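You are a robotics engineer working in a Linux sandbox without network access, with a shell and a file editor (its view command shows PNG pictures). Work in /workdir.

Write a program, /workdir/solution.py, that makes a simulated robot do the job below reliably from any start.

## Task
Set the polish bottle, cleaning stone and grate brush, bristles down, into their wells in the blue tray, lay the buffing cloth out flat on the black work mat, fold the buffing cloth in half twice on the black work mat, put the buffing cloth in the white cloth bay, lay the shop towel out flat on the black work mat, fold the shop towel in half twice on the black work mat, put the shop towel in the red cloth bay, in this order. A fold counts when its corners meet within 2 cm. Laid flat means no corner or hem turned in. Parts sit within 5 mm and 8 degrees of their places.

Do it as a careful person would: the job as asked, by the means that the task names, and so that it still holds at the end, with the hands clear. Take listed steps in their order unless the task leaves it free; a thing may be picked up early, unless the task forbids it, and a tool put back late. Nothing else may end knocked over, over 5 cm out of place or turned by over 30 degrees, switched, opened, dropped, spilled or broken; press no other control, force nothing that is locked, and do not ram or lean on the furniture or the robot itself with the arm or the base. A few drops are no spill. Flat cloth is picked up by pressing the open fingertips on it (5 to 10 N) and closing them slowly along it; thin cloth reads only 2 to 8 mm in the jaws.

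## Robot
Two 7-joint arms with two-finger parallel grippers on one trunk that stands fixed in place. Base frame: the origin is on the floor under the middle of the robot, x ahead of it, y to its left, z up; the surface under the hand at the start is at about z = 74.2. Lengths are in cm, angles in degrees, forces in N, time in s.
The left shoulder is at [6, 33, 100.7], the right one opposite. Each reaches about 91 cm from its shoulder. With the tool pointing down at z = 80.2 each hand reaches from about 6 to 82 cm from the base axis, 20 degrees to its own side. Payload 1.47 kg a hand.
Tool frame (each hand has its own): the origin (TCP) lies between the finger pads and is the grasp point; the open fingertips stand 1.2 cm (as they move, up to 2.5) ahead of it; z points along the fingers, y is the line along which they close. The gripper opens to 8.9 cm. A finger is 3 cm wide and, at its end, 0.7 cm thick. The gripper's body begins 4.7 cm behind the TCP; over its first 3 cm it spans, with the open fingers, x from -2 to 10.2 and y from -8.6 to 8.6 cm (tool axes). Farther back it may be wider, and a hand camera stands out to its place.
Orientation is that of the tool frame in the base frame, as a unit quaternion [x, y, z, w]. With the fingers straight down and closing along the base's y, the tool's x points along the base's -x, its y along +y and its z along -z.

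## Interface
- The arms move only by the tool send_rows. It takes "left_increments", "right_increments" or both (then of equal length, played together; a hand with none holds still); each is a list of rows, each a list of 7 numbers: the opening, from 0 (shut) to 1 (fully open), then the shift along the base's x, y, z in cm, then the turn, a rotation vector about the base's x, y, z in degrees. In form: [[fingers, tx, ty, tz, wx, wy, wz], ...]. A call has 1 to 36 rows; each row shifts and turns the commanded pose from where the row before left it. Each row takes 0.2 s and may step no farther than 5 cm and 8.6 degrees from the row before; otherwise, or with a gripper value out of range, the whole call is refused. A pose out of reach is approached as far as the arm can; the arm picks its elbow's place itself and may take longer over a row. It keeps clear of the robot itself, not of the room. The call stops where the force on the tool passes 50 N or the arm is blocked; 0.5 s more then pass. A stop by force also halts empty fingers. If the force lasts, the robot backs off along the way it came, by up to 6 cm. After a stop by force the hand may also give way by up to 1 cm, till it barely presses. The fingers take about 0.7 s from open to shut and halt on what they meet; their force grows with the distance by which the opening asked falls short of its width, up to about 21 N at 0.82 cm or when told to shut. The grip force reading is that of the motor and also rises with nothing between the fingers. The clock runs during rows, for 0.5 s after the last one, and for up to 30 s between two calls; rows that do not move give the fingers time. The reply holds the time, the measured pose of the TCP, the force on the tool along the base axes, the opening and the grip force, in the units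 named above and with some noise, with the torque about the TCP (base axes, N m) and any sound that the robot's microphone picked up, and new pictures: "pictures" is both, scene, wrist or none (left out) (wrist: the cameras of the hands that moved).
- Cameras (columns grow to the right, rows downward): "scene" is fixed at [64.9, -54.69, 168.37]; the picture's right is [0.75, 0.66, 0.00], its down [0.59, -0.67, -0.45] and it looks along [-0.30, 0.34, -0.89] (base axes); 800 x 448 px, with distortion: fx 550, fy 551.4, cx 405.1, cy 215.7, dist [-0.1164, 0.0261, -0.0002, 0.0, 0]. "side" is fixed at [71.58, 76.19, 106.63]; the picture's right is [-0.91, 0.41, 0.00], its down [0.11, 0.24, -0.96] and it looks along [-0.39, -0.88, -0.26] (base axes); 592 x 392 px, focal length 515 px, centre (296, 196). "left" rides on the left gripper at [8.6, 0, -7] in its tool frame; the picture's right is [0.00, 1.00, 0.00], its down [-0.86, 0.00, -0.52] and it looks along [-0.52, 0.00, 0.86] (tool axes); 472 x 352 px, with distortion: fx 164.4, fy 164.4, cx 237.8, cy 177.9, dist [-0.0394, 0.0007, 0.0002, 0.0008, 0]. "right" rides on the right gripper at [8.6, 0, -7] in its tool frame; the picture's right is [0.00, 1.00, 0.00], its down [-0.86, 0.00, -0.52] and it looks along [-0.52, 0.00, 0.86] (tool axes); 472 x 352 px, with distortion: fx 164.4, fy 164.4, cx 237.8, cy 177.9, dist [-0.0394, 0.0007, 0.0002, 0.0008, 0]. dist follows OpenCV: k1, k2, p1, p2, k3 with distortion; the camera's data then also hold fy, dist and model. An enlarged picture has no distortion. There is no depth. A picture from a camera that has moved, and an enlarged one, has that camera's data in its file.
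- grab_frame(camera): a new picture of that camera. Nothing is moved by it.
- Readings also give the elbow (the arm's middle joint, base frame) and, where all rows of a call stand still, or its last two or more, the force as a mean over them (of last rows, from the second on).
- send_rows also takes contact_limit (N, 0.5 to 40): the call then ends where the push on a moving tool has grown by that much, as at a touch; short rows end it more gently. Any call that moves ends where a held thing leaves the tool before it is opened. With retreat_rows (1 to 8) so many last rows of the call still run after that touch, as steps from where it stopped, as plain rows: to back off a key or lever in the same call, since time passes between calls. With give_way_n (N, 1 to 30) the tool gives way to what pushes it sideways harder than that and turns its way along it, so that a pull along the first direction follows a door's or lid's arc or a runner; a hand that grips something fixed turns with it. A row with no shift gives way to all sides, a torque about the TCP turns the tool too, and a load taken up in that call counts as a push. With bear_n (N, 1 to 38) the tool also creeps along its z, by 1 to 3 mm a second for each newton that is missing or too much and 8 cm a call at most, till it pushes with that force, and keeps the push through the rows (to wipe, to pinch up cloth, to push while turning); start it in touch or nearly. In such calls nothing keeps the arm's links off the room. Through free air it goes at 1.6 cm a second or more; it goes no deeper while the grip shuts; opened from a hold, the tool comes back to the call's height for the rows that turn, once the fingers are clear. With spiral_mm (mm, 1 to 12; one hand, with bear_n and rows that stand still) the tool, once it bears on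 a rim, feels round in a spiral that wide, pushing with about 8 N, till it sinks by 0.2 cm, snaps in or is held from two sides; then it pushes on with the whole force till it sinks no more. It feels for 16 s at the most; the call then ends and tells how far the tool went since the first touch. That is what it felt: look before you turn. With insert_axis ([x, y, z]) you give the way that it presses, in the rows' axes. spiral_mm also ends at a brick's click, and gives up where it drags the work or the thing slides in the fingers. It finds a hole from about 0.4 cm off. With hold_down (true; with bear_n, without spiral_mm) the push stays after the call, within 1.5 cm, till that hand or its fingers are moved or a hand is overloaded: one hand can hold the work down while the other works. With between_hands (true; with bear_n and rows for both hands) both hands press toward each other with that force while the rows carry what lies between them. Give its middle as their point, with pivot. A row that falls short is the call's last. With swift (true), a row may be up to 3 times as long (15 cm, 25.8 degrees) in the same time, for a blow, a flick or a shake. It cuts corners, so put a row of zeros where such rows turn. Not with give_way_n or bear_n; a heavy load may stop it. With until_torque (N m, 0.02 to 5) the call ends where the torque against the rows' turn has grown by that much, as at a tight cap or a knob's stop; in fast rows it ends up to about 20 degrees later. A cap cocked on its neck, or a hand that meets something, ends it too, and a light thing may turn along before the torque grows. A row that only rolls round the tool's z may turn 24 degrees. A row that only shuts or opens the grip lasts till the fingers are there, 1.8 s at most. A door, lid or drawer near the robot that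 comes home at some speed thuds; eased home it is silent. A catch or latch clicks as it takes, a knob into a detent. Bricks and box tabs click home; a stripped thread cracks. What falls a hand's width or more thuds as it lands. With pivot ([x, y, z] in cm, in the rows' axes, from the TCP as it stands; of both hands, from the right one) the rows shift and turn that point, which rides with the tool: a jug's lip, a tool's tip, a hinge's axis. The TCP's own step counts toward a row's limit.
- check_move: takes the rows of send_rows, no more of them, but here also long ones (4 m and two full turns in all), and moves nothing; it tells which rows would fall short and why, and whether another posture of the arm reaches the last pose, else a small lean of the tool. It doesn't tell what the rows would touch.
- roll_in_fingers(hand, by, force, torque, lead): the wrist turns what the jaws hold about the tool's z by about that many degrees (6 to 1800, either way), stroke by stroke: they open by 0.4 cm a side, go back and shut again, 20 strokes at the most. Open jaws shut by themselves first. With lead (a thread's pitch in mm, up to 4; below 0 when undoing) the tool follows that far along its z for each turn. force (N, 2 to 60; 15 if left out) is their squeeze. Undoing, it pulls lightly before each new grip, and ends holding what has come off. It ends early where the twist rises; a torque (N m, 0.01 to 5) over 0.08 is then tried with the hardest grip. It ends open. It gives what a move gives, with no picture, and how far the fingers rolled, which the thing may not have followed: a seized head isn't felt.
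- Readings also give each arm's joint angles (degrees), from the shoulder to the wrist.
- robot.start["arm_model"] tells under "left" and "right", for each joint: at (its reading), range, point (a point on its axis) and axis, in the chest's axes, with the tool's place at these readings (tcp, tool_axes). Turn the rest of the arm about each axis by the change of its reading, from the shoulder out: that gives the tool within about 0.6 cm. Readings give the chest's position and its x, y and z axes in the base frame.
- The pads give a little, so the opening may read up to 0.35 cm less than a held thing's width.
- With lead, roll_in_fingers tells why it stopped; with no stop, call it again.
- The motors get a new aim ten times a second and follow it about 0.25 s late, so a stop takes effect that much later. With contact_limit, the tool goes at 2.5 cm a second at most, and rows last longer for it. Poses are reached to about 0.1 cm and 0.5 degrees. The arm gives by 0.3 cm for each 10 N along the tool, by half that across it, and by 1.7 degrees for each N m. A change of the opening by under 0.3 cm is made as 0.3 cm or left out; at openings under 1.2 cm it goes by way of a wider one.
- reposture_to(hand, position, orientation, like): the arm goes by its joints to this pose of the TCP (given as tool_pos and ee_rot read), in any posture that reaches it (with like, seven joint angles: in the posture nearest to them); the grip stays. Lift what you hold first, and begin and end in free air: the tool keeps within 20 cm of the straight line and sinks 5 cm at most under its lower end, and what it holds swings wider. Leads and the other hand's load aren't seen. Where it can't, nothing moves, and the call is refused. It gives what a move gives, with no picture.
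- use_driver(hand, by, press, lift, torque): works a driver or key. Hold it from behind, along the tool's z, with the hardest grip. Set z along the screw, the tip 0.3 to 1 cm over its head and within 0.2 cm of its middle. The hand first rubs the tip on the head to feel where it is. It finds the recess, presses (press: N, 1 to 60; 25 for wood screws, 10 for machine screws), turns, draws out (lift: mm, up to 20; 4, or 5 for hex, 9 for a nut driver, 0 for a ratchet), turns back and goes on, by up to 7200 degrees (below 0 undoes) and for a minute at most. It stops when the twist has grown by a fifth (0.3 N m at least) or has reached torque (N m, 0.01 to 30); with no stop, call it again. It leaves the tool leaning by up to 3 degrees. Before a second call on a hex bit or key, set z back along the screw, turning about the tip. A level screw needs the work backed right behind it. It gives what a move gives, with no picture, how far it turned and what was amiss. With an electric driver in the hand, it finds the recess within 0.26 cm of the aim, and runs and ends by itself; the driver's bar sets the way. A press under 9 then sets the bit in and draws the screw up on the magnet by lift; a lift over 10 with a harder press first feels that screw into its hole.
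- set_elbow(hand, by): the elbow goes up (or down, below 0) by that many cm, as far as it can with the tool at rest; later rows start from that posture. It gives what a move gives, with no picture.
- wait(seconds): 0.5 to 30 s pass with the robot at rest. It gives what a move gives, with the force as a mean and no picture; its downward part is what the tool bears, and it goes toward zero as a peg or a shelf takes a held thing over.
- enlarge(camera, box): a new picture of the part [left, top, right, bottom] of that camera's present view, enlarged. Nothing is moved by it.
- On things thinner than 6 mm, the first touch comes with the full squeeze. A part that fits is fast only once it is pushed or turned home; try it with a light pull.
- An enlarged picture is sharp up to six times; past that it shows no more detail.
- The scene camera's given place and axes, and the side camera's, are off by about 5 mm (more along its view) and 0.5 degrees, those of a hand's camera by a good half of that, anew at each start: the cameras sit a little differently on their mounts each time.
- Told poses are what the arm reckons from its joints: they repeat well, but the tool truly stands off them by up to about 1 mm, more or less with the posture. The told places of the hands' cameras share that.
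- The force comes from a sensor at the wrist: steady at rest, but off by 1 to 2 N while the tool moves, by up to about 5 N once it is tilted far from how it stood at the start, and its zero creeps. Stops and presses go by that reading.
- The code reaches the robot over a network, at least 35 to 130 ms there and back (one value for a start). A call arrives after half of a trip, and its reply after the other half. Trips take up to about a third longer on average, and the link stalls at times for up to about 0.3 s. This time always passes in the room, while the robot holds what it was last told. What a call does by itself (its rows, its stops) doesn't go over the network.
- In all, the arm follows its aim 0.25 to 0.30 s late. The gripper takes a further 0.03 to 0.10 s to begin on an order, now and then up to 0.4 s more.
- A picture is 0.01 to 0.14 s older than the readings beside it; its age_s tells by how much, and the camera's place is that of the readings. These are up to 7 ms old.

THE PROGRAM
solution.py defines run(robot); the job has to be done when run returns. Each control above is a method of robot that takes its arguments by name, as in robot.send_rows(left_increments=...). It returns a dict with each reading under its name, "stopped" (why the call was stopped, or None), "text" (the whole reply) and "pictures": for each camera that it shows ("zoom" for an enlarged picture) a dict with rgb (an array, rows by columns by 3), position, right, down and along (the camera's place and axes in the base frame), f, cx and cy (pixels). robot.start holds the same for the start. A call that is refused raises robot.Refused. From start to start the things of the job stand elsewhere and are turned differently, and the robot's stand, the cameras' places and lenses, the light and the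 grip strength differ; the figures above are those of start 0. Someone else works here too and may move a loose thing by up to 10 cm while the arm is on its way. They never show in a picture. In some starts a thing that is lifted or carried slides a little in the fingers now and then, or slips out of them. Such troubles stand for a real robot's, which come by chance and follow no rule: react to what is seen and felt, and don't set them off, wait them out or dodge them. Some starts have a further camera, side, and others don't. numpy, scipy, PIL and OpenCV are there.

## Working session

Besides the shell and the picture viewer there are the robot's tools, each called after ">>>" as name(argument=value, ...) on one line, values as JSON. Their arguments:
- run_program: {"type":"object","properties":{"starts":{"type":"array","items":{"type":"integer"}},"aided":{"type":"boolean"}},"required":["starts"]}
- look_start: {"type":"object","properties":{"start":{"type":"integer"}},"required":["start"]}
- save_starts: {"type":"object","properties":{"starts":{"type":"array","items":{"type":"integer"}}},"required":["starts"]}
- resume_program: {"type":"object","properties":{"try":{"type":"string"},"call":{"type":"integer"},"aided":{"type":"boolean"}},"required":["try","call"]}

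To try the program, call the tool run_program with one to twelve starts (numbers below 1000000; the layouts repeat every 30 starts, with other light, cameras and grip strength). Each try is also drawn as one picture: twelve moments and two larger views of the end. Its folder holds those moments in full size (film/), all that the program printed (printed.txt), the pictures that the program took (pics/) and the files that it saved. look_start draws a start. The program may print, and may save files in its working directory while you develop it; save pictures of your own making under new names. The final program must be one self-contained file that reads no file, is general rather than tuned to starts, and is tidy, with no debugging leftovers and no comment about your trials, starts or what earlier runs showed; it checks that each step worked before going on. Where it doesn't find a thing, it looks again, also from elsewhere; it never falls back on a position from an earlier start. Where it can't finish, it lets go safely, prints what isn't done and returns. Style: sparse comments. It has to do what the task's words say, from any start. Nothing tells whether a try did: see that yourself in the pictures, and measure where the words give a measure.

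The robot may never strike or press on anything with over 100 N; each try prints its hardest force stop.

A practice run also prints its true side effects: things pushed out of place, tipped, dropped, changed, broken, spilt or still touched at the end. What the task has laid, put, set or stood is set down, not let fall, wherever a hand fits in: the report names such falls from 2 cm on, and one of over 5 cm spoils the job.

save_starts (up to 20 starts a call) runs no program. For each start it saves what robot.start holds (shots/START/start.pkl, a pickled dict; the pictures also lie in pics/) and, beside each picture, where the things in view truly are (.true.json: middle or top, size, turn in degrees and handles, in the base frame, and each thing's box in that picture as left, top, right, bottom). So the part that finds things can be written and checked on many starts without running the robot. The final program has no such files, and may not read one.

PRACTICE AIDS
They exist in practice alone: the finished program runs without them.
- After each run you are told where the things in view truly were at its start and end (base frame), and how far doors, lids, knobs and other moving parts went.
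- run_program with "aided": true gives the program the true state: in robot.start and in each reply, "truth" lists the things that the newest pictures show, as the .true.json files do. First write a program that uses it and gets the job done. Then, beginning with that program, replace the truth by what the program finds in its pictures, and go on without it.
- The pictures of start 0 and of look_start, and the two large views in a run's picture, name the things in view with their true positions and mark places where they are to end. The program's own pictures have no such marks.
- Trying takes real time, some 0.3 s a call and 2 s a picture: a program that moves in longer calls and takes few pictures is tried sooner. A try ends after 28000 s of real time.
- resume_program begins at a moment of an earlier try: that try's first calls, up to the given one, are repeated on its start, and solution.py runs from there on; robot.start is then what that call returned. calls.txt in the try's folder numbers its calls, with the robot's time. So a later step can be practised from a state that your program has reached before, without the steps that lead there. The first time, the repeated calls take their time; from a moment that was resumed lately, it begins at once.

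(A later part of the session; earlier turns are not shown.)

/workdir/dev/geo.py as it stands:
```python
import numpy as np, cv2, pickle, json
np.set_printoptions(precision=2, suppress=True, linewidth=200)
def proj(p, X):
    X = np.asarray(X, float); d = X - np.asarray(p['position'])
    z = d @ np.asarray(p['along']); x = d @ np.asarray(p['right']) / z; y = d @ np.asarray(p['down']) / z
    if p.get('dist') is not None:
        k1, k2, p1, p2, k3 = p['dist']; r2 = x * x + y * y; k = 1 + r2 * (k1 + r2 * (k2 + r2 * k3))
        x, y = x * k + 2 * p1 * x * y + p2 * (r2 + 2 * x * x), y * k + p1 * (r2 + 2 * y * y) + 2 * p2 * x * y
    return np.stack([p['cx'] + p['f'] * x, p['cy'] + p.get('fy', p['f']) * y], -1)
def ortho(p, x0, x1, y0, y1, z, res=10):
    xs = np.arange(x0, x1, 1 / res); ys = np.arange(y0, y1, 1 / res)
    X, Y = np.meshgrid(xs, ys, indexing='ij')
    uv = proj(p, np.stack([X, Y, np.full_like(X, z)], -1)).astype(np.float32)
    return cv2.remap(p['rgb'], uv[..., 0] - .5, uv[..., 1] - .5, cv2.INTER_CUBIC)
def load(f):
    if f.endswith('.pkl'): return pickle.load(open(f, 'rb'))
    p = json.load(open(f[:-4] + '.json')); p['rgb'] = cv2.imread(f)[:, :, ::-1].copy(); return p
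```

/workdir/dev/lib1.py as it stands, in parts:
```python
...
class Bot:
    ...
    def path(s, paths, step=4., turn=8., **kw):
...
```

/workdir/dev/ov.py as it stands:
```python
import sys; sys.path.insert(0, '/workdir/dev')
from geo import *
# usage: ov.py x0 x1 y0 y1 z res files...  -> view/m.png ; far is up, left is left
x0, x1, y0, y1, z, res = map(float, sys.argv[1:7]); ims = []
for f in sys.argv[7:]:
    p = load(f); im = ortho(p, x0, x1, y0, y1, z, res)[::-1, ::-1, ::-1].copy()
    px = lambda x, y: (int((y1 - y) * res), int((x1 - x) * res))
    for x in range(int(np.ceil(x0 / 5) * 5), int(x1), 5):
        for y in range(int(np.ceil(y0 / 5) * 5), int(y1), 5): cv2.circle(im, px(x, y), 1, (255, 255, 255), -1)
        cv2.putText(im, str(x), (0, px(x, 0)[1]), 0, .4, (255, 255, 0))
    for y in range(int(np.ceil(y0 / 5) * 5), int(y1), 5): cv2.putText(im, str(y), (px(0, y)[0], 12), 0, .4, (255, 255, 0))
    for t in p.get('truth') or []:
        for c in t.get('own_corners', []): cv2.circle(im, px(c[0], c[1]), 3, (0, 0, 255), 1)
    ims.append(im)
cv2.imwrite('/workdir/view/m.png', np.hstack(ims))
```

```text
truly, at the start (base frame, cm): polish bottle middle [48.1, -0.5, 80.1], turned 104.0 degrees; cleaning stone middle [65.7, -17.7, 76.3], turned -140.0 degrees; grate brush middle [50.8, -12.7, 76.1], turned -134.0 degrees; buffing cloth middle [42.0, 27.6, 74.6], its own corners [[31.5, 41.2, 74.1], [33.3, 14.6, 74.1], [51.9, 14.1, 74.1], [51.5, 40.3, 74.1]], 62% lying open; black work mat top [50.6, -6.1, 74.2], turned -90.0 degrees; white cloth bay top [41.6, -40.3, 74.3], turned -90.0 degrees; shop towel middle [67.3, 32.7, 74.9], its own corners [[59.7, 45.9, 74.1], [55.0, 20.2, 74.2], [77.2, 20.3, 74.1], [78.0, 45.9, 74.1]], 61% lying open; red cloth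 bay top [59.6, -40.3, 74.3], turned -90.0 degrees; care kit tray middle [50.6, -37.1, 75.5], turned -90.0 degrees
truly, at the end (base frame, cm): polish bottle middle [37.7, -27.5, 80.3], turned 104.0 degrees; cleaning stone middle [46.5, -27.5, 76.5], turned -90.0 degrees; grate brush middle [60.0, -27.5, 76.3], turned -90.0 degrees; buffing cloth middle [42.0, 27.6, 74.6], its own corners [[31.5, 41.2, 74.1], [33.3, 14.6, 74.1], [51.9, 14.1, 74.1], [51.5, 40.3, 74.1]], 62% lying open; black work mat top [50.6, -6.1, 74.2], turned -90.0 degrees; white cloth bay top [41.6, -40.3, 74.3], turned -90.0 degrees; shop towel middle [67.3, 32.7, 74.9], its own corners [[59.7, 45.9, 74.1], [55.0, 20.2, 74.2], [77.2, 20.3, 74.1], [78.0, 45.9, 74.1]], 61% lying open; red cloth bay top [59.6, -40.3, 74.3], turned -90.0 degrees; care kit tray middle [50.6, -37.1, 75.5], turned -90.0 degrees; polish carton middle [90.2, 39.1, 80.5], turned -88.0 degrees
[79.4, -30.9, -48.4, 126.1, -23.3, 76.7, -138.9]
shut polish bottle t 27.1 real 24 stop None | r [48.13 -0.56 81.46] yaw -179.9 F [0.0, 0.1, 0.2] op 3.7 gf 27.9
     ([48.1, -0.6, 80.2], 104.0, 0)
up t 28.1 real 26 stop None | r [48.13 -0.57 86.98] yaw -180.0 F [-0.1, 0.2, -1.4] op 3.7 gf 27.8
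     ([48.1, -0.6, 85.7], 104.0, 0)
over t 30.5 real 29 stop None | r [ 37.65 -27.66  84.09] yaw -180.0 F [0.3, 0.4, -1.5] op 3.7 gf 27.6
     ([37.6, -27.6, 82.7], 104.0, 0)
down t 32.5 real 31 stop ): the force on the tool changed | r [ 37.72 -27.53  81.68] yaw -179.9 F [0.0, -0.4, 0.4] op 3.7 gf 27.8
  END [0.05 0.1 ] ([37.7, -27.5, 80.3], 104.0, 0)
shut cleaning stone t 42.4 real 41 stop None | r [ 65.72 -17.74  78.36] yaw -229.9 F [0.3, 0.0, 0.1] op 3.14 gf 27.7
     ([65.7, -17.7, 76.3], -140.0, 0)
up t 43.4 real 42 stop None | r [ 65.67 -17.65  83.89] yaw -229.9 F [0.0, -0.1, -0.8] op 3.14 gf 27.6
     ([65.6, -17.6, 81.8], -140.0, 0)
over t 46.4 real 46 stop None | r [ 46.72 -27.51  80.96] yaw -180.5 F [0.1, -0.1, -0.3] op 3.07 gf 27.7
     ([46.6, -27.5, 78.9], -90.0, 1)
down t 48.4 real 48 stop ): the force on the tool changed | r [ 46.56 -27.59  78.7 ] yaw -179.8 F [0.1, -0.2, 0.6] op 3.07 gf 27.4
  END [-0.05  0.05] ([46.5, -27.5, 76.5], -90.0, 0)
MOVED2 [ 50.8 -12.7] ([57.4, -12.5, 76.1], -133.0, 0)
MOVED [ 57.4 -12.5] ([60.6, -12.6, 76.1], -133.0, 0)
shut grate brush t 63.6 real 65 stop None | r [ 60.54 -12.59  78.34] yaw -223.1 F [0.2, -0.1, 0.0] op 2.87 gf 27.3
     ([60.6, -12.7, 76.1], -133.0, 0)
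up t 64.8 real 67 stop None | r [ 60.52 -12.61  83.87] yaw -223.1 F [0.0, 0.2, -0.9] op 2.87 gf 27.4
     ([60.6, -12.7, 81.7], -133.0, 0)
over t 66.9 real 70 stop None | r [ 59.81 -27.57  80.87] yaw -180.2 F [0.0, 0.2, -1.1] op 2.87 gf 28.0
     ([59.9, -27.6, 78.7], -90.0, 0)
down t 69.0 real 72 stop ): the force on the tool changed | r [ 59.89 -27.51  78.7 ] yaw -179.8 F [-0.3, 0.1, 0.5] op 2.87 gf 27.6
  END [0.2  0.05] ([60.0, -27.5, 76.3], -90.0, 0)

start 17: the program ran to its end; ended at 72 s after 50 calls; force stops 0; side effects: none; picture: runs/048_start17/film.png
truly, at the start (base frame, cm): polish bottle middle [61.4, -16.0, 80.1], turned -118.0 degrees; cleaning stone middle [68.8, -7.6, 76.3], turned -42.0 degrees; grate brush middle [46.1, -4.4, 76.1], turned -93.0 degrees; buffing cloth middle [40.2, 25.4, 74.5], its own corners [[29.2, 38.3, 74.1], [31.8, 12.2, 74.1], [50.5, 12.2, 74.1], [49.5, 38.3, 74.1]], 63% lying open; black work mat top [50.6, -11.1, 74.2], turned -90.0 degrees; white cloth bay top [41.6, -45.3, 74.3], turned -90.0 degrees; shop towel middle [65.6, 22.3, 74.8], its own corners [[57.9, 35.4, 74.1], [53.7, 9.6, 74.2], [75.7, 10.0, 74.1], [76.1, 35.7, 74.1]], 61% lying open; red cloth bay top [59.6, -45.3, 74.3], turned -90.0 degrees; care kit tray middle [50.6, -42.1, 75.5], turned -90.0 degrees
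truly, at the end (base frame, cm): polish bottle middle [37.7, -32.6, 80.3], turned -118.0 degrees; cleaning stone middle [46.6, -32.6, 76.5], turned -90.0 degrees; grate brush middle [59.7, -32.5, 76.4], turned -90.0 degrees; buffing cloth middle [40.2, 25.4, 74.5], its own corners [[29.2, 38.3, 74.1], [31.8, 12.2, 74.1], [50.5, 12.2, 74.1], [49.5, 38.3, 74.1]], 63% lying open; black work mat top [50.6, -11.1, 74.2], turned -90.0 degrees; white cloth bay top [41.6, -45.3, 74.3], turned -90.0 degrees; shop towel middle [65.6, 22.3, 74.8], its own corners [[57.9, 35.4, 74.1], [53.7, 9.6, 74.2], [75.7, 10.0, 74.1], [76.1, 35.7, 74.1]], 61% lying open; red cloth bay top [59.6, -45.3, 74.3], turned -90.0 degrees; care kit tray middle [50.6, -42.1, 75.5], turned -90.0 degrees; polish carton middle [90.2, 34.1, 80.5], turned -88.0 degrees
[74.7, -39.3, -45.6, 130.9, -27.4, 80.1, -138.6]
shut polish bottle t 28.9 real 28 stop None | r [ 61.31 -15.97  81.49] yaw -180.1 F [0.3, 0.2, 0.4] op 3.82 gf 27.7
     ([61.4, -16.0, 80.2], -118.0, 1)
up t 30.0 real 30 stop None | r [ 61.25 -16.02  86.94] yaw -180.1 F [0.2, 0.1, -1.3] op 3.82 gf 28.1
     ([61.4, -16.1, 85.6], -118.0, 1)
over t 32.5 real 33 stop None | r [ 37.71 -32.59  84.04] yaw -180.2 F [-0.2, 0.0, -0.9] op 3.82 gf 28.0
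     ([37.8, -32.6, 82.7], -118.0, 1)
down t 34.6 real 36 stop ): the force on the tool changed | r [ 37.67 -32.56  81.7 ] yaw -180.1 F [-0.3, -0.1, 0.6] op 3.82 gf 27.1
  END [0.05 0.  ] ([37.7, -32.6, 80.3], -118.0, 0)
shut cleaning stone t 45.6 real 47 stop None | r [68.89 -7.57 78.45] yaw -131.7 F [0.0, -0.9, 2.3] op 3.13 gf 27.3
     ([68.9, -7.7, 76.3], -42.0, 2)
up t 46.9 real 50 stop None | r [68.79 -7.58 83.88] yaw -131.7 F [0.0, -0.1, -0.1] op 3.13 gf 28.1
     ([68.8, -7.7, 81.7], -42.0, 2)
over t 49.7 real 55 stop None | r [ 46.58 -32.56  80.87] yaw -180.1 F [0.3, -0.2, -0.1] op 3.13 gf 27.8
     ([46.5, -32.6, 78.7], -90.0, 2)
down t 51.8 real 57 stop ): the force on the tool changed | r [ 46.64 -32.54  78.72] yaw -180.1 F [0.2, -0.2, 0.5] op 3.1 gf 27.5
  END [ 0.05 -0.05] ([46.6, -32.6, 76.5], -90.0, 0)
shut grate brush t 64.0 real 68 stop None | r [46.15 -4.38 78.35] yaw -183.0 F [0.2, 0.1, 0.2] op 2.92 gf 28.0
     ([46.1, -4.4, 76.1], -93.0, 0)
up t 65.1 real 70 stop None | r [46.1  -4.35 83.91] yaw -183.0 F [-0.1, 0.2, -0.5] op 2.92 gf 27.7
     ([46.0, -4.4, 81.7], -93.0, 0)
over t 67.5 real 73 stop None | r [ 59.93 -32.53  80.99] yaw -180.3 F [0.4, 0.1, -0.3] op 2.92 gf 27.7
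     ([59.8, -32.6, 78.7], -91.0, 0)
down t 69.7 real 75 stop ): the force on the tool changed | r [ 59.8  -32.46  78.66] yaw -179.7 F [-0.1, 0.1, 0.2] op 2.88 gf 27.6
  END [-0.1   0.05] ([59.7, -32.5, 76.4], -90.0, 1)

start 23: the program ran to its end; ended at 69 s after 50 calls; force stops 1, the hardest at 50 N; side effects: none; picture: runs/048_start23/film.png
truly, at the start (base frame, cm): polish bottle middle [57.7, -10.5, 80.1], turned -107.0 degrees; cleaning stone middle [68.7, -6.2, 76.3], turned -88.0 degrees; grate brush middle [51.8, 2.1, 76.1], turned -63.0 degrees; buffing cloth middle [39.5, 35.1, 74.5], its own corners [[28.4, 48.1, 74.1], [31.2, 21.7, 74.1], [50.0, 22.0, 74.1], [48.5, 48.1, 74.1]], 63% lying open; black work mat top [50.6, -1.1, 74.2], turned -90.0 degrees; white cloth bay top [41.6, -35.3, 74.3], turned -90.0 degrees; shop towel middle [69.5, 34.4, 74.9], its own corners [[60.4, 46.6, 74.1], [58.9, 20.5, 74.1], [81.0, 23.3, 74.1], [78.6, 48.8, 74.1]], 61% lying open; red cloth bay top [59.6, -35.3, 74.3], turned -90.0 degrees; care kit tray middle [50.6, -32.1, 75.5], turned -90.0 degrees
truly, at the end (base frame, cm): polish bottle middle [37.8, -22.6, 80.3], turned -107.0 degrees; cleaning stone middle [46.6, -22.5, 76.5], turned -90.0 degrees; grate brush middle [59.9, -22.5, 76.3], turned -90.0 degrees; buffing cloth middle [39.5, 35.1, 74.5], its own corners [[28.4, 48.1, 74.1], [31.2, 21.7, 74.1], [50.0, 22.0, 74.1], [48.5, 48.1, 74.1]], 63% lying open; black work mat top [50.6, -1.1, 74.2], turned -90.0 degrees; white cloth bay top [41.6, -35.3, 74.3], turned -90.0 degrees; shop towel middle [69.5, 34.4, 74.9], its own corners [[60.4, 46.6, 74.1], [58.9, 20.5, 74.1], [81.0, 23.3, 74.1], [78.6, 48.8, 74.1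]], 61% lying open; red cloth bay top [59.6, -35.3, 74.3], turned -90.0 degrees; care kit tray middle [50.6, -32.1, 75.5], turned -90.0 degrees; polish carton middle [90.2, 44.1, 80.5], turned -88.0 degrees
[-49.1, -37.4, 9.3, 140.6, 5.8, 76.5, 137.0]
shut polish bottle t 26.7 real 24 stop None | r [ 57.63 -10.5   81.52] yaw -180.1 F [0.1, -0.3, -0.2] op 3.69 gf 27.9
     ([57.7, -10.5, 80.2], -107.0, 0)
up t 27.9 real 25 stop None | r [ 57.67 -10.49  86.98] yaw -180.1 F [-0.1, 0.0, -1.3] op 3.69 gf 27.0
     ([57.7, -10.5, 85.6], -107.0, 0)
over t 30.0 real 28 stop None | r [ 37.62 -22.65  83.97] yaw -180.2 F [-0.3, -0.2, -1.3] op 3.69 gf 27.5
     ([37.6, -22.7, 82.6], -107.0, 0)
down t 32.1 real 30 stop ): the force on the tool changed | r [ 37.75 -22.57  81.72] yaw -180.1 F [-1.0, -0.4, 0.6] op 3.69 gf 27.2
  END [0.15 0.  ] ([37.8, -22.6, 80.3], -107.0, 0)
shut cleaning stone t 44.6 real 42 stop None | r [68.71 -6.18 78.42] yaw -178.1 F [0.1, -0.2, 0.0] op 3.07 gf 27.7
     ([68.7, -6.2, 76.3], -88.0, 3)
up t 46.4 real 44 stop None | r [68.77 -6.28 83.78] yaw -178.1 F [-0.1, -0.4, -0.7] op 3.07 gf 27.6
     ([68.8, -6.3, 81.7], -88.0, 3)
over t 48.7 real 47 stop None | r [ 46.57 -22.43  80.99] yaw -180.1 F [-0.1, -0.3, -0.8] op 3.07 gf 27.6
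     ([46.5, -22.5, 78.8], -90.0, 3)
down t 50.6 real 49 stop ): the force on the tool changed | r [ 46.51 -22.54  78.8 ] yaw -180.1 F [-0.6, -0.8, 0.3] op 3.07 gf 27.1
  END [0.05 0.05] ([46.6, -22.5, 76.5], -90.0, 0)
shut grate brush t 60.7 real 59 stop None | r [51.81  2.11 78.32] yaw -152.7 F [-0.4, -0.6, -0.3] op 2.89 gf 28.0
     ([51.8, 2.1, 76.1], -63.0, 0)
up t 61.9 real 60 stop None | r [51.79  2.11 83.86] yaw -152.8 F [-0.1, -0.3, -0.8] op 2.89 gf 27.6
     ([51.8, 2.1, 81.6], -63.0, 0)
over t 64.3 real 63 stop None | r [ 59.79 -22.54  81.01] yaw -180.2 F [0.1, -0.5, -0.8] op 2.89 gf 27.1
     ([59.8, -22.5, 78.8], -90.0, 0)
down t 66.3 real 66 stop ): the force on the tool changed | r [ 59.85 -22.53  78.69] yaw -180.1 F [-0.1, -0.1, 0.2] op 2.89 gf 27.6
  END [0.1  0.05] ([59.9, -22.5, 76.3], -90.0, 0)
```

```bash
cd /workdir; grep -n -i "stop\|block" runs/048_start23/calls.txt | head; head -c 1500 runs/048_start23/printed.txt; echo; sed -n 1,14p runs/048_start23/calls.txt | cut -c1-260; echo; grep -n -i "block" runs/048_start1/calls.txt | cut -c1-300; ls runs/048_start1/film
```

```text
[-49.1, -37.4, 9.3, 140.6, 5.8, 76.5, 137.0]
shut polish bottle t 26.7 real 24 stop None | r [ 57.63 -10.5   81.52] yaw -180.1 F [0.1, -0.3, -0.2] op 3.69 gf 27.9
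     ([57.7, -10.5, 80.2], -107.0, 0)
up t 27.9 real 25 stop None | r [ 57.67 -10.49  86.98] yaw -180.1 F [-0.1, 0.0, -1.3] op 3.69 gf 27.0
     ([57.7, -10.5, 85.6], -107.0, 0)
over t 30.0 real 28 stop None | r [ 37.62 -22.65  83.97] yaw -180.2 F [-0.3, -0.2, -1.3] op 3.69 gf 27.5
     ([37.6, -22.7, 82.6], -107.0, 0)
down t 32.1 real 30 stop ): the force on the tool changed | r [ 37.75 -22.57  81.72] yaw -180.1 F [-1.0, -0.4, 0.6] op 3.69 gf 27.2
  END [0.15 0.  ] ([37.8, -22.6, 80.3], -107.0, 0)
shut cleaning stone t 44.6 real 42 stop None | r [68.71 -6.18 78.42] yaw -178.1 F [0.1, -0.2, 0.0] op 3.07 gf 27.7
     ([68.7, -6.2, 76.3], -88.0, 3)
up t 46.4 real 44 stop None | r [68.77 -6.28 83.78] yaw -178.1 F [-0.1, -0.4, -0.7] op 3.07 gf 27.6
     ([68.8, -6.3, 81.7], -88.0, 3)
over t 48.7 real 47 stop None | r [ 46.57 -22.43  80.99] yaw -180.1 F [-0.1, -0.3, -0.8] op 3.07 gf 27.6
     ([46.5, -22.5, 78.8], -90.0, 3)
down t 50.6 real 49 stop ): the force on the tool changed | r [ 46.51 -22.54  78.8 ] yaw -180.1 F [-0.6, -0.8, 0.3] op 3.07 gf 27.1
  END [0.05 0.05] ([46.6, -22.5, 76.5], -90.0, 0)
shut grate brush t 60.7 real 59 stop None | r [51.81  2.11 78.32] yaw -152.7 F [-0.4, -0.6, -0.3] op 2.89 gf 28.0
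     ([51.8, 2.1, 76.1], -63.0, 0)
up t 61.9 real 60 stop None | r [51.79  2.11 83.86] yaw -152.8 F [-0.1, -
1 0.1 s grab_frame
2 0.2 s grab_frame
3 5.5 s send_rows
4 5.6 s grab_frame
5 5.7 s grab_frame
6 8.9 s send_rows
7 9.0 s grab_frame
8 12.2 s send_rows
9 12.3 s grab_frame
10 16.1 s send_rows
11 16.3 s grab_frame
12 19.3 s send_rows
13 19.4 s grab_frame
14 19.5 s grab_frame

00_0s.png
01_0s.png
02_5s.png
03_11s.png
04_17s.png
05_24s.png
06_39s.png
07_44s.png
08_52s.png
09_57s.png
10_64s.png
11_69s.png
```

View /workdir/runs/048_start1/film.png

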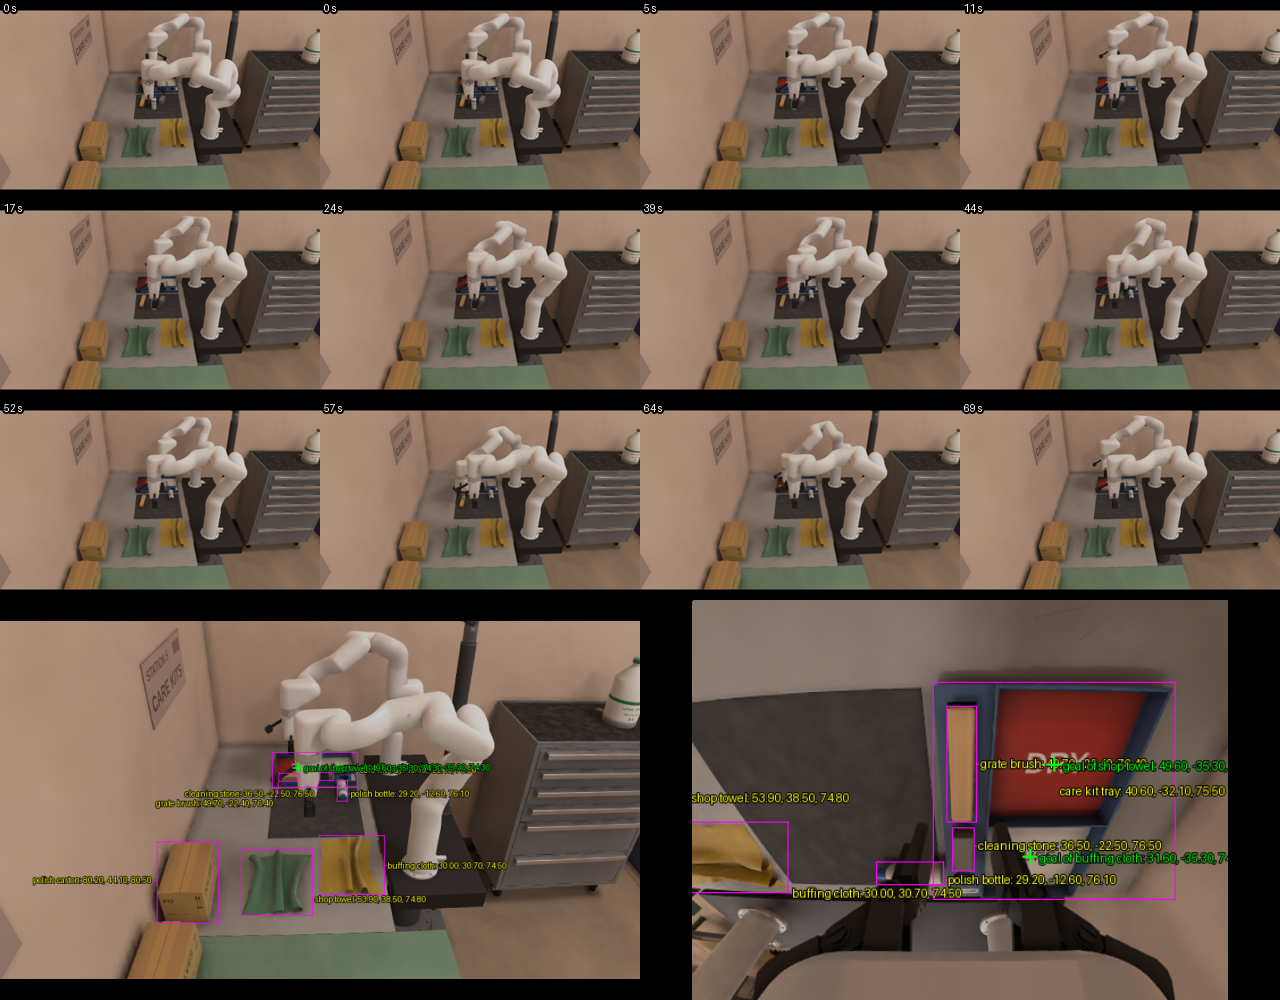

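```bash
cd /workdir; python3 - <<'E'
import sys; sys.path.insert(0,'dev')
from geo import *
import glob
for f in sorted(glob.glob('runs/048_start23/*.pkl'),key=lambda f: load(f)['pose']['time_s'])[:7]:
    p=load(f)['pose']; print(f,p['time_s'],p['right_tool_pos'],p['right_elbow'],p['right_joint angles'],p['stopped'])
for s in (1,2,3,9,10,11,23):
    print(s,[ (load(f)['pose']['right_elbow'][1]) for f in sorted(glob.glob(f'runs/048_start{s}/*.pkl'),key=lambda f: load(f)['pose']['time_s'])])
E
python3 dev/ov.py 10 110 -80 0 74 6 runs/048_start1/sv1.pkl runs/048_start2/sv1.pkl runs/048_start17/sv1.pkl
```

```text
runs/048_start23/sv0.pkl 5.5 [29.46, -50.67, 101.94] [-2.31, -22.09, 127.11] [-49.1, -37.4, 9.3, 140.6, 5.8, 76.5, 137.0] None
runs/048_start23/cl.pkl 5.5 [29.46, -50.67, 101.94] [-2.31, -22.09, 127.11] [-49.1, -37.4, 9.3, 140.6, 5.8, 76.5, 137.0] None
runs/048_start23/sv1.pkl 8.9 [29.11, -49.96, 101.8] [-8.39, -25.12, 125.5] [-29.8, -43.6, -3.2, 146.1, -5.6, 72.2, 65.8] stopped in row 13 (right hand): the force on the tool passed its limit at 50 N (the readings are from after the stop); the commanded pose is now the measured one
runs/048_start23/tr0.pkl 12.2 [49.64, -22.71, 92.0] [10.2, -31.32, 130.11] [-17.0, -1.8, 32.4, 127.0, -5.4, 53.7, 107.8] None
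runs/048_start23/tr1.pkl 16.1 [49.69, -22.49, 92.05] [10.29, -31.39, 130.08] [-13.8, -1.5, 29.5, 126.8, -5.8, 53.7, 19.1] None
runs/048_start23/tr2.pkl 19.3 [49.53, -22.61, 91.99] [10.29, -31.39, 130.08] [-11.1, -1.6, 26.6, 126.9, -5.6, 54.0, -71.3] None
runs/048_start23/p00a.pkl 19.3 [49.53, -22.61, 91.99] [10.29, -31.39, 130.08] [-11.1, -1.6, 26.6, 126.9, -5.6, 54.0, -71.3] None
1 [-40.21, -40.21, -36.31, -37.91, -41.2, -46.2, -46.2, -21.71, -48.21, -48.61, -44.7, -44.7, -34.02, -28.21, -37.91, -44.62, -44.62, -20.48, -17.6, -21.11, -33.49]
2 [-35.4, -35.4, -33.19, -31.58, -31.9, -32.11, -32.11, -19.91, -35.22, -37.79, -37.79, -22.68, -21.62, -30.7, -33.6, -33.6, -28.8, -26.8, -29.61, -30.5]
3 [-42.5, -42.5, -37.18, -29.11, -29.71, -29.9, -29.9, -19.2, -33.61, -37.0, -37.0, -16.62, -15.3, -15.3, -15.69, -15.69, -15.9, -15.8, -29.69, -31.41, -31.41, -27.41, -25.2, -27.58, -28.62]
9 [-31.29, -31.29, -30.91, -31.92, -32.21, -32.4, -32.4, -21.52, -35.8, -38.49, -38.49, -16.9, -16.8, -30.6, -33.79, -33.79, -27.98, -25.8, -27.8, -29.59]
10 [-43.01, -43.01, -37.19, -32.1, -32.2, -32.2, -32.2, -21.79, -37.0, -40.22, -40.22, -31.31, -27.79, -29.19, -34.2, -34.2, -17.71, -17.19, -25.7, -27.71]
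11 [-40.3, -40.3, -36.39, -28.91, -29.59, -29.89, -29.89, -18.1, -34.11, -37.81, -37.81, -17.0, -15.5, -26.29, -30.81, -30.81, -24.19, -21.27, -21.78, -23.91]
23 [-22.09, -22.09, -25.12, -31.32, -31.39, -31.39, -31.39, -30.2, -30.9, -30.99, -30.99, -25.3, -25.52, -32.2, -31.2, -31.2, -27.0, -26.21, -33.89, -33.29]
```

View /workdir/view/m.png

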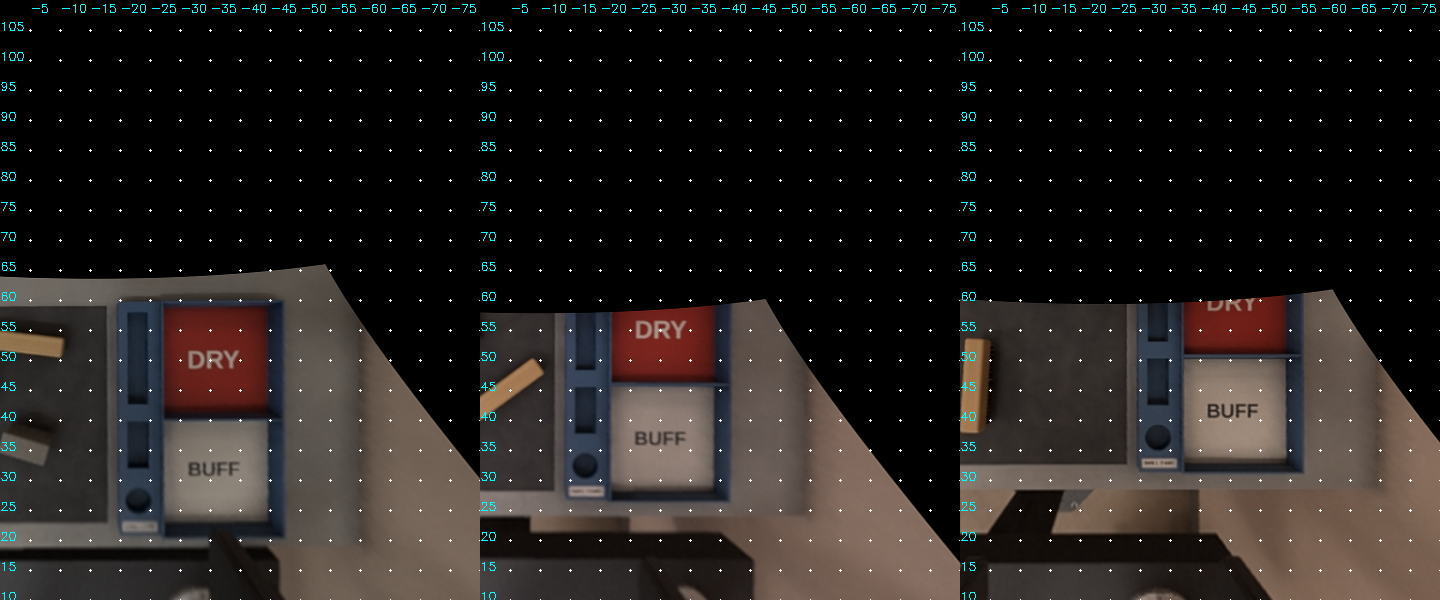

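```bash
cd /workdir; cat > dev/pk.py <<'E'
import sys; sys.path.insert(0,'/workdir/dev')
from geo import *
# usage: pk.py cols width files...
cols, w = int(sys.argv[1]), int(sys.argv[2]); ims = []
for f in sys.argv[3:]:
    im = load(f)['rgb'][:, :, ::-1]; im = cv2.resize(im, (w, int(im.shape[0] * w / im.shape[1])), interpolation=cv2.INTER_CUBIC if w > im.shape[1] else cv2.INTER_AREA)
    cv2.putText(im, '/'.join(f.split('/')[-2:])[4:-4], (4, 14), 0, .5, (0, 255, 255), 1); ims.append(im)
h = max(i.shape[0] for i in ims); ims = [np.vstack([i, np.zeros((h - i.shape[0], w, 3), np.uint8)]) for i in ims]
ims += [np.zeros((h, w, 3), np.uint8)] * (-len(ims) % cols)
cv2.imwrite('/workdir/view/m.png', np.vstack([np.hstack(ims[i:i + cols]) for i in range(0, len(ims), cols)]))
E
python3 dev/pk.py 4 472 runs/048_start{14,17}/{tr0,tr1,p00b,p00d,p10b,p10c}.pkl
```

```text
(no output)
```

View /workdir/view/m.png

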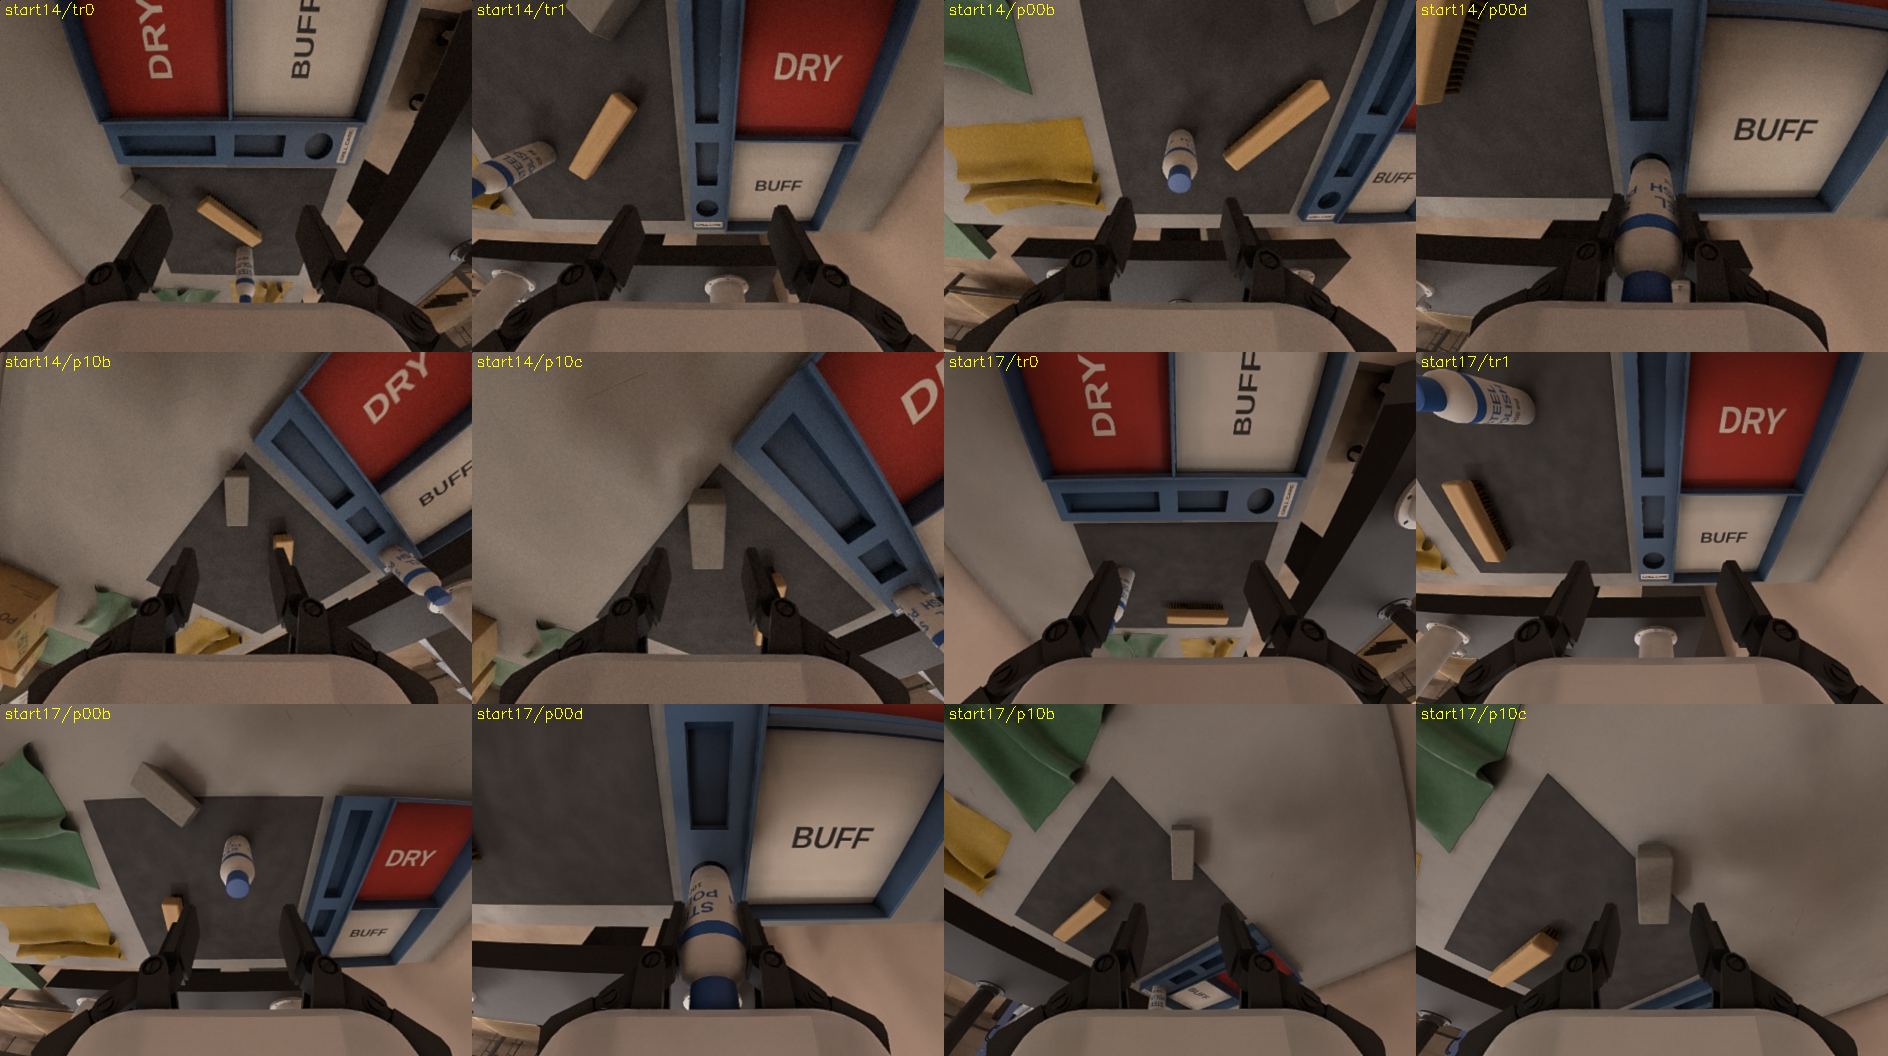

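```bash
cd /workdir; python3 - <<'E'
import sys; sys.path.insert(0,'dev')
from geo import *
ims=[]
for f,box in (('runs/048_start2/p20c.pkl',(130,20,350,290)),('runs/048_start14/p00d.pkl',(0,0,110,135)),('runs/048_start2/p20d.pkl',(130,20,350,290)),('runs/048_start2/p00b.pkl',(180,90,290,225)),('runs/048_start17/tr1.pkl',(0,0,110,135)),('runs/048_start1/p01t.pkl',(130,20,350,290)),('runs/048_start2/p20e.pkl',(130,20,350,290)),('runs/048_start2/p00e.pkl',(180,90,290,225))):
    im=load(f)['rgb'][box[1]:box[3],box[0]:box[2],::-1]; ims.append(cv2.resize(im,(440,540),interpolation=cv2.INTER_CUBIC))
cv2.imwrite('view/m.png',np.vstack([np.hstack(ims[:4]),np.hstack(ims[4:])]))
E
```

```text
(no output)
```

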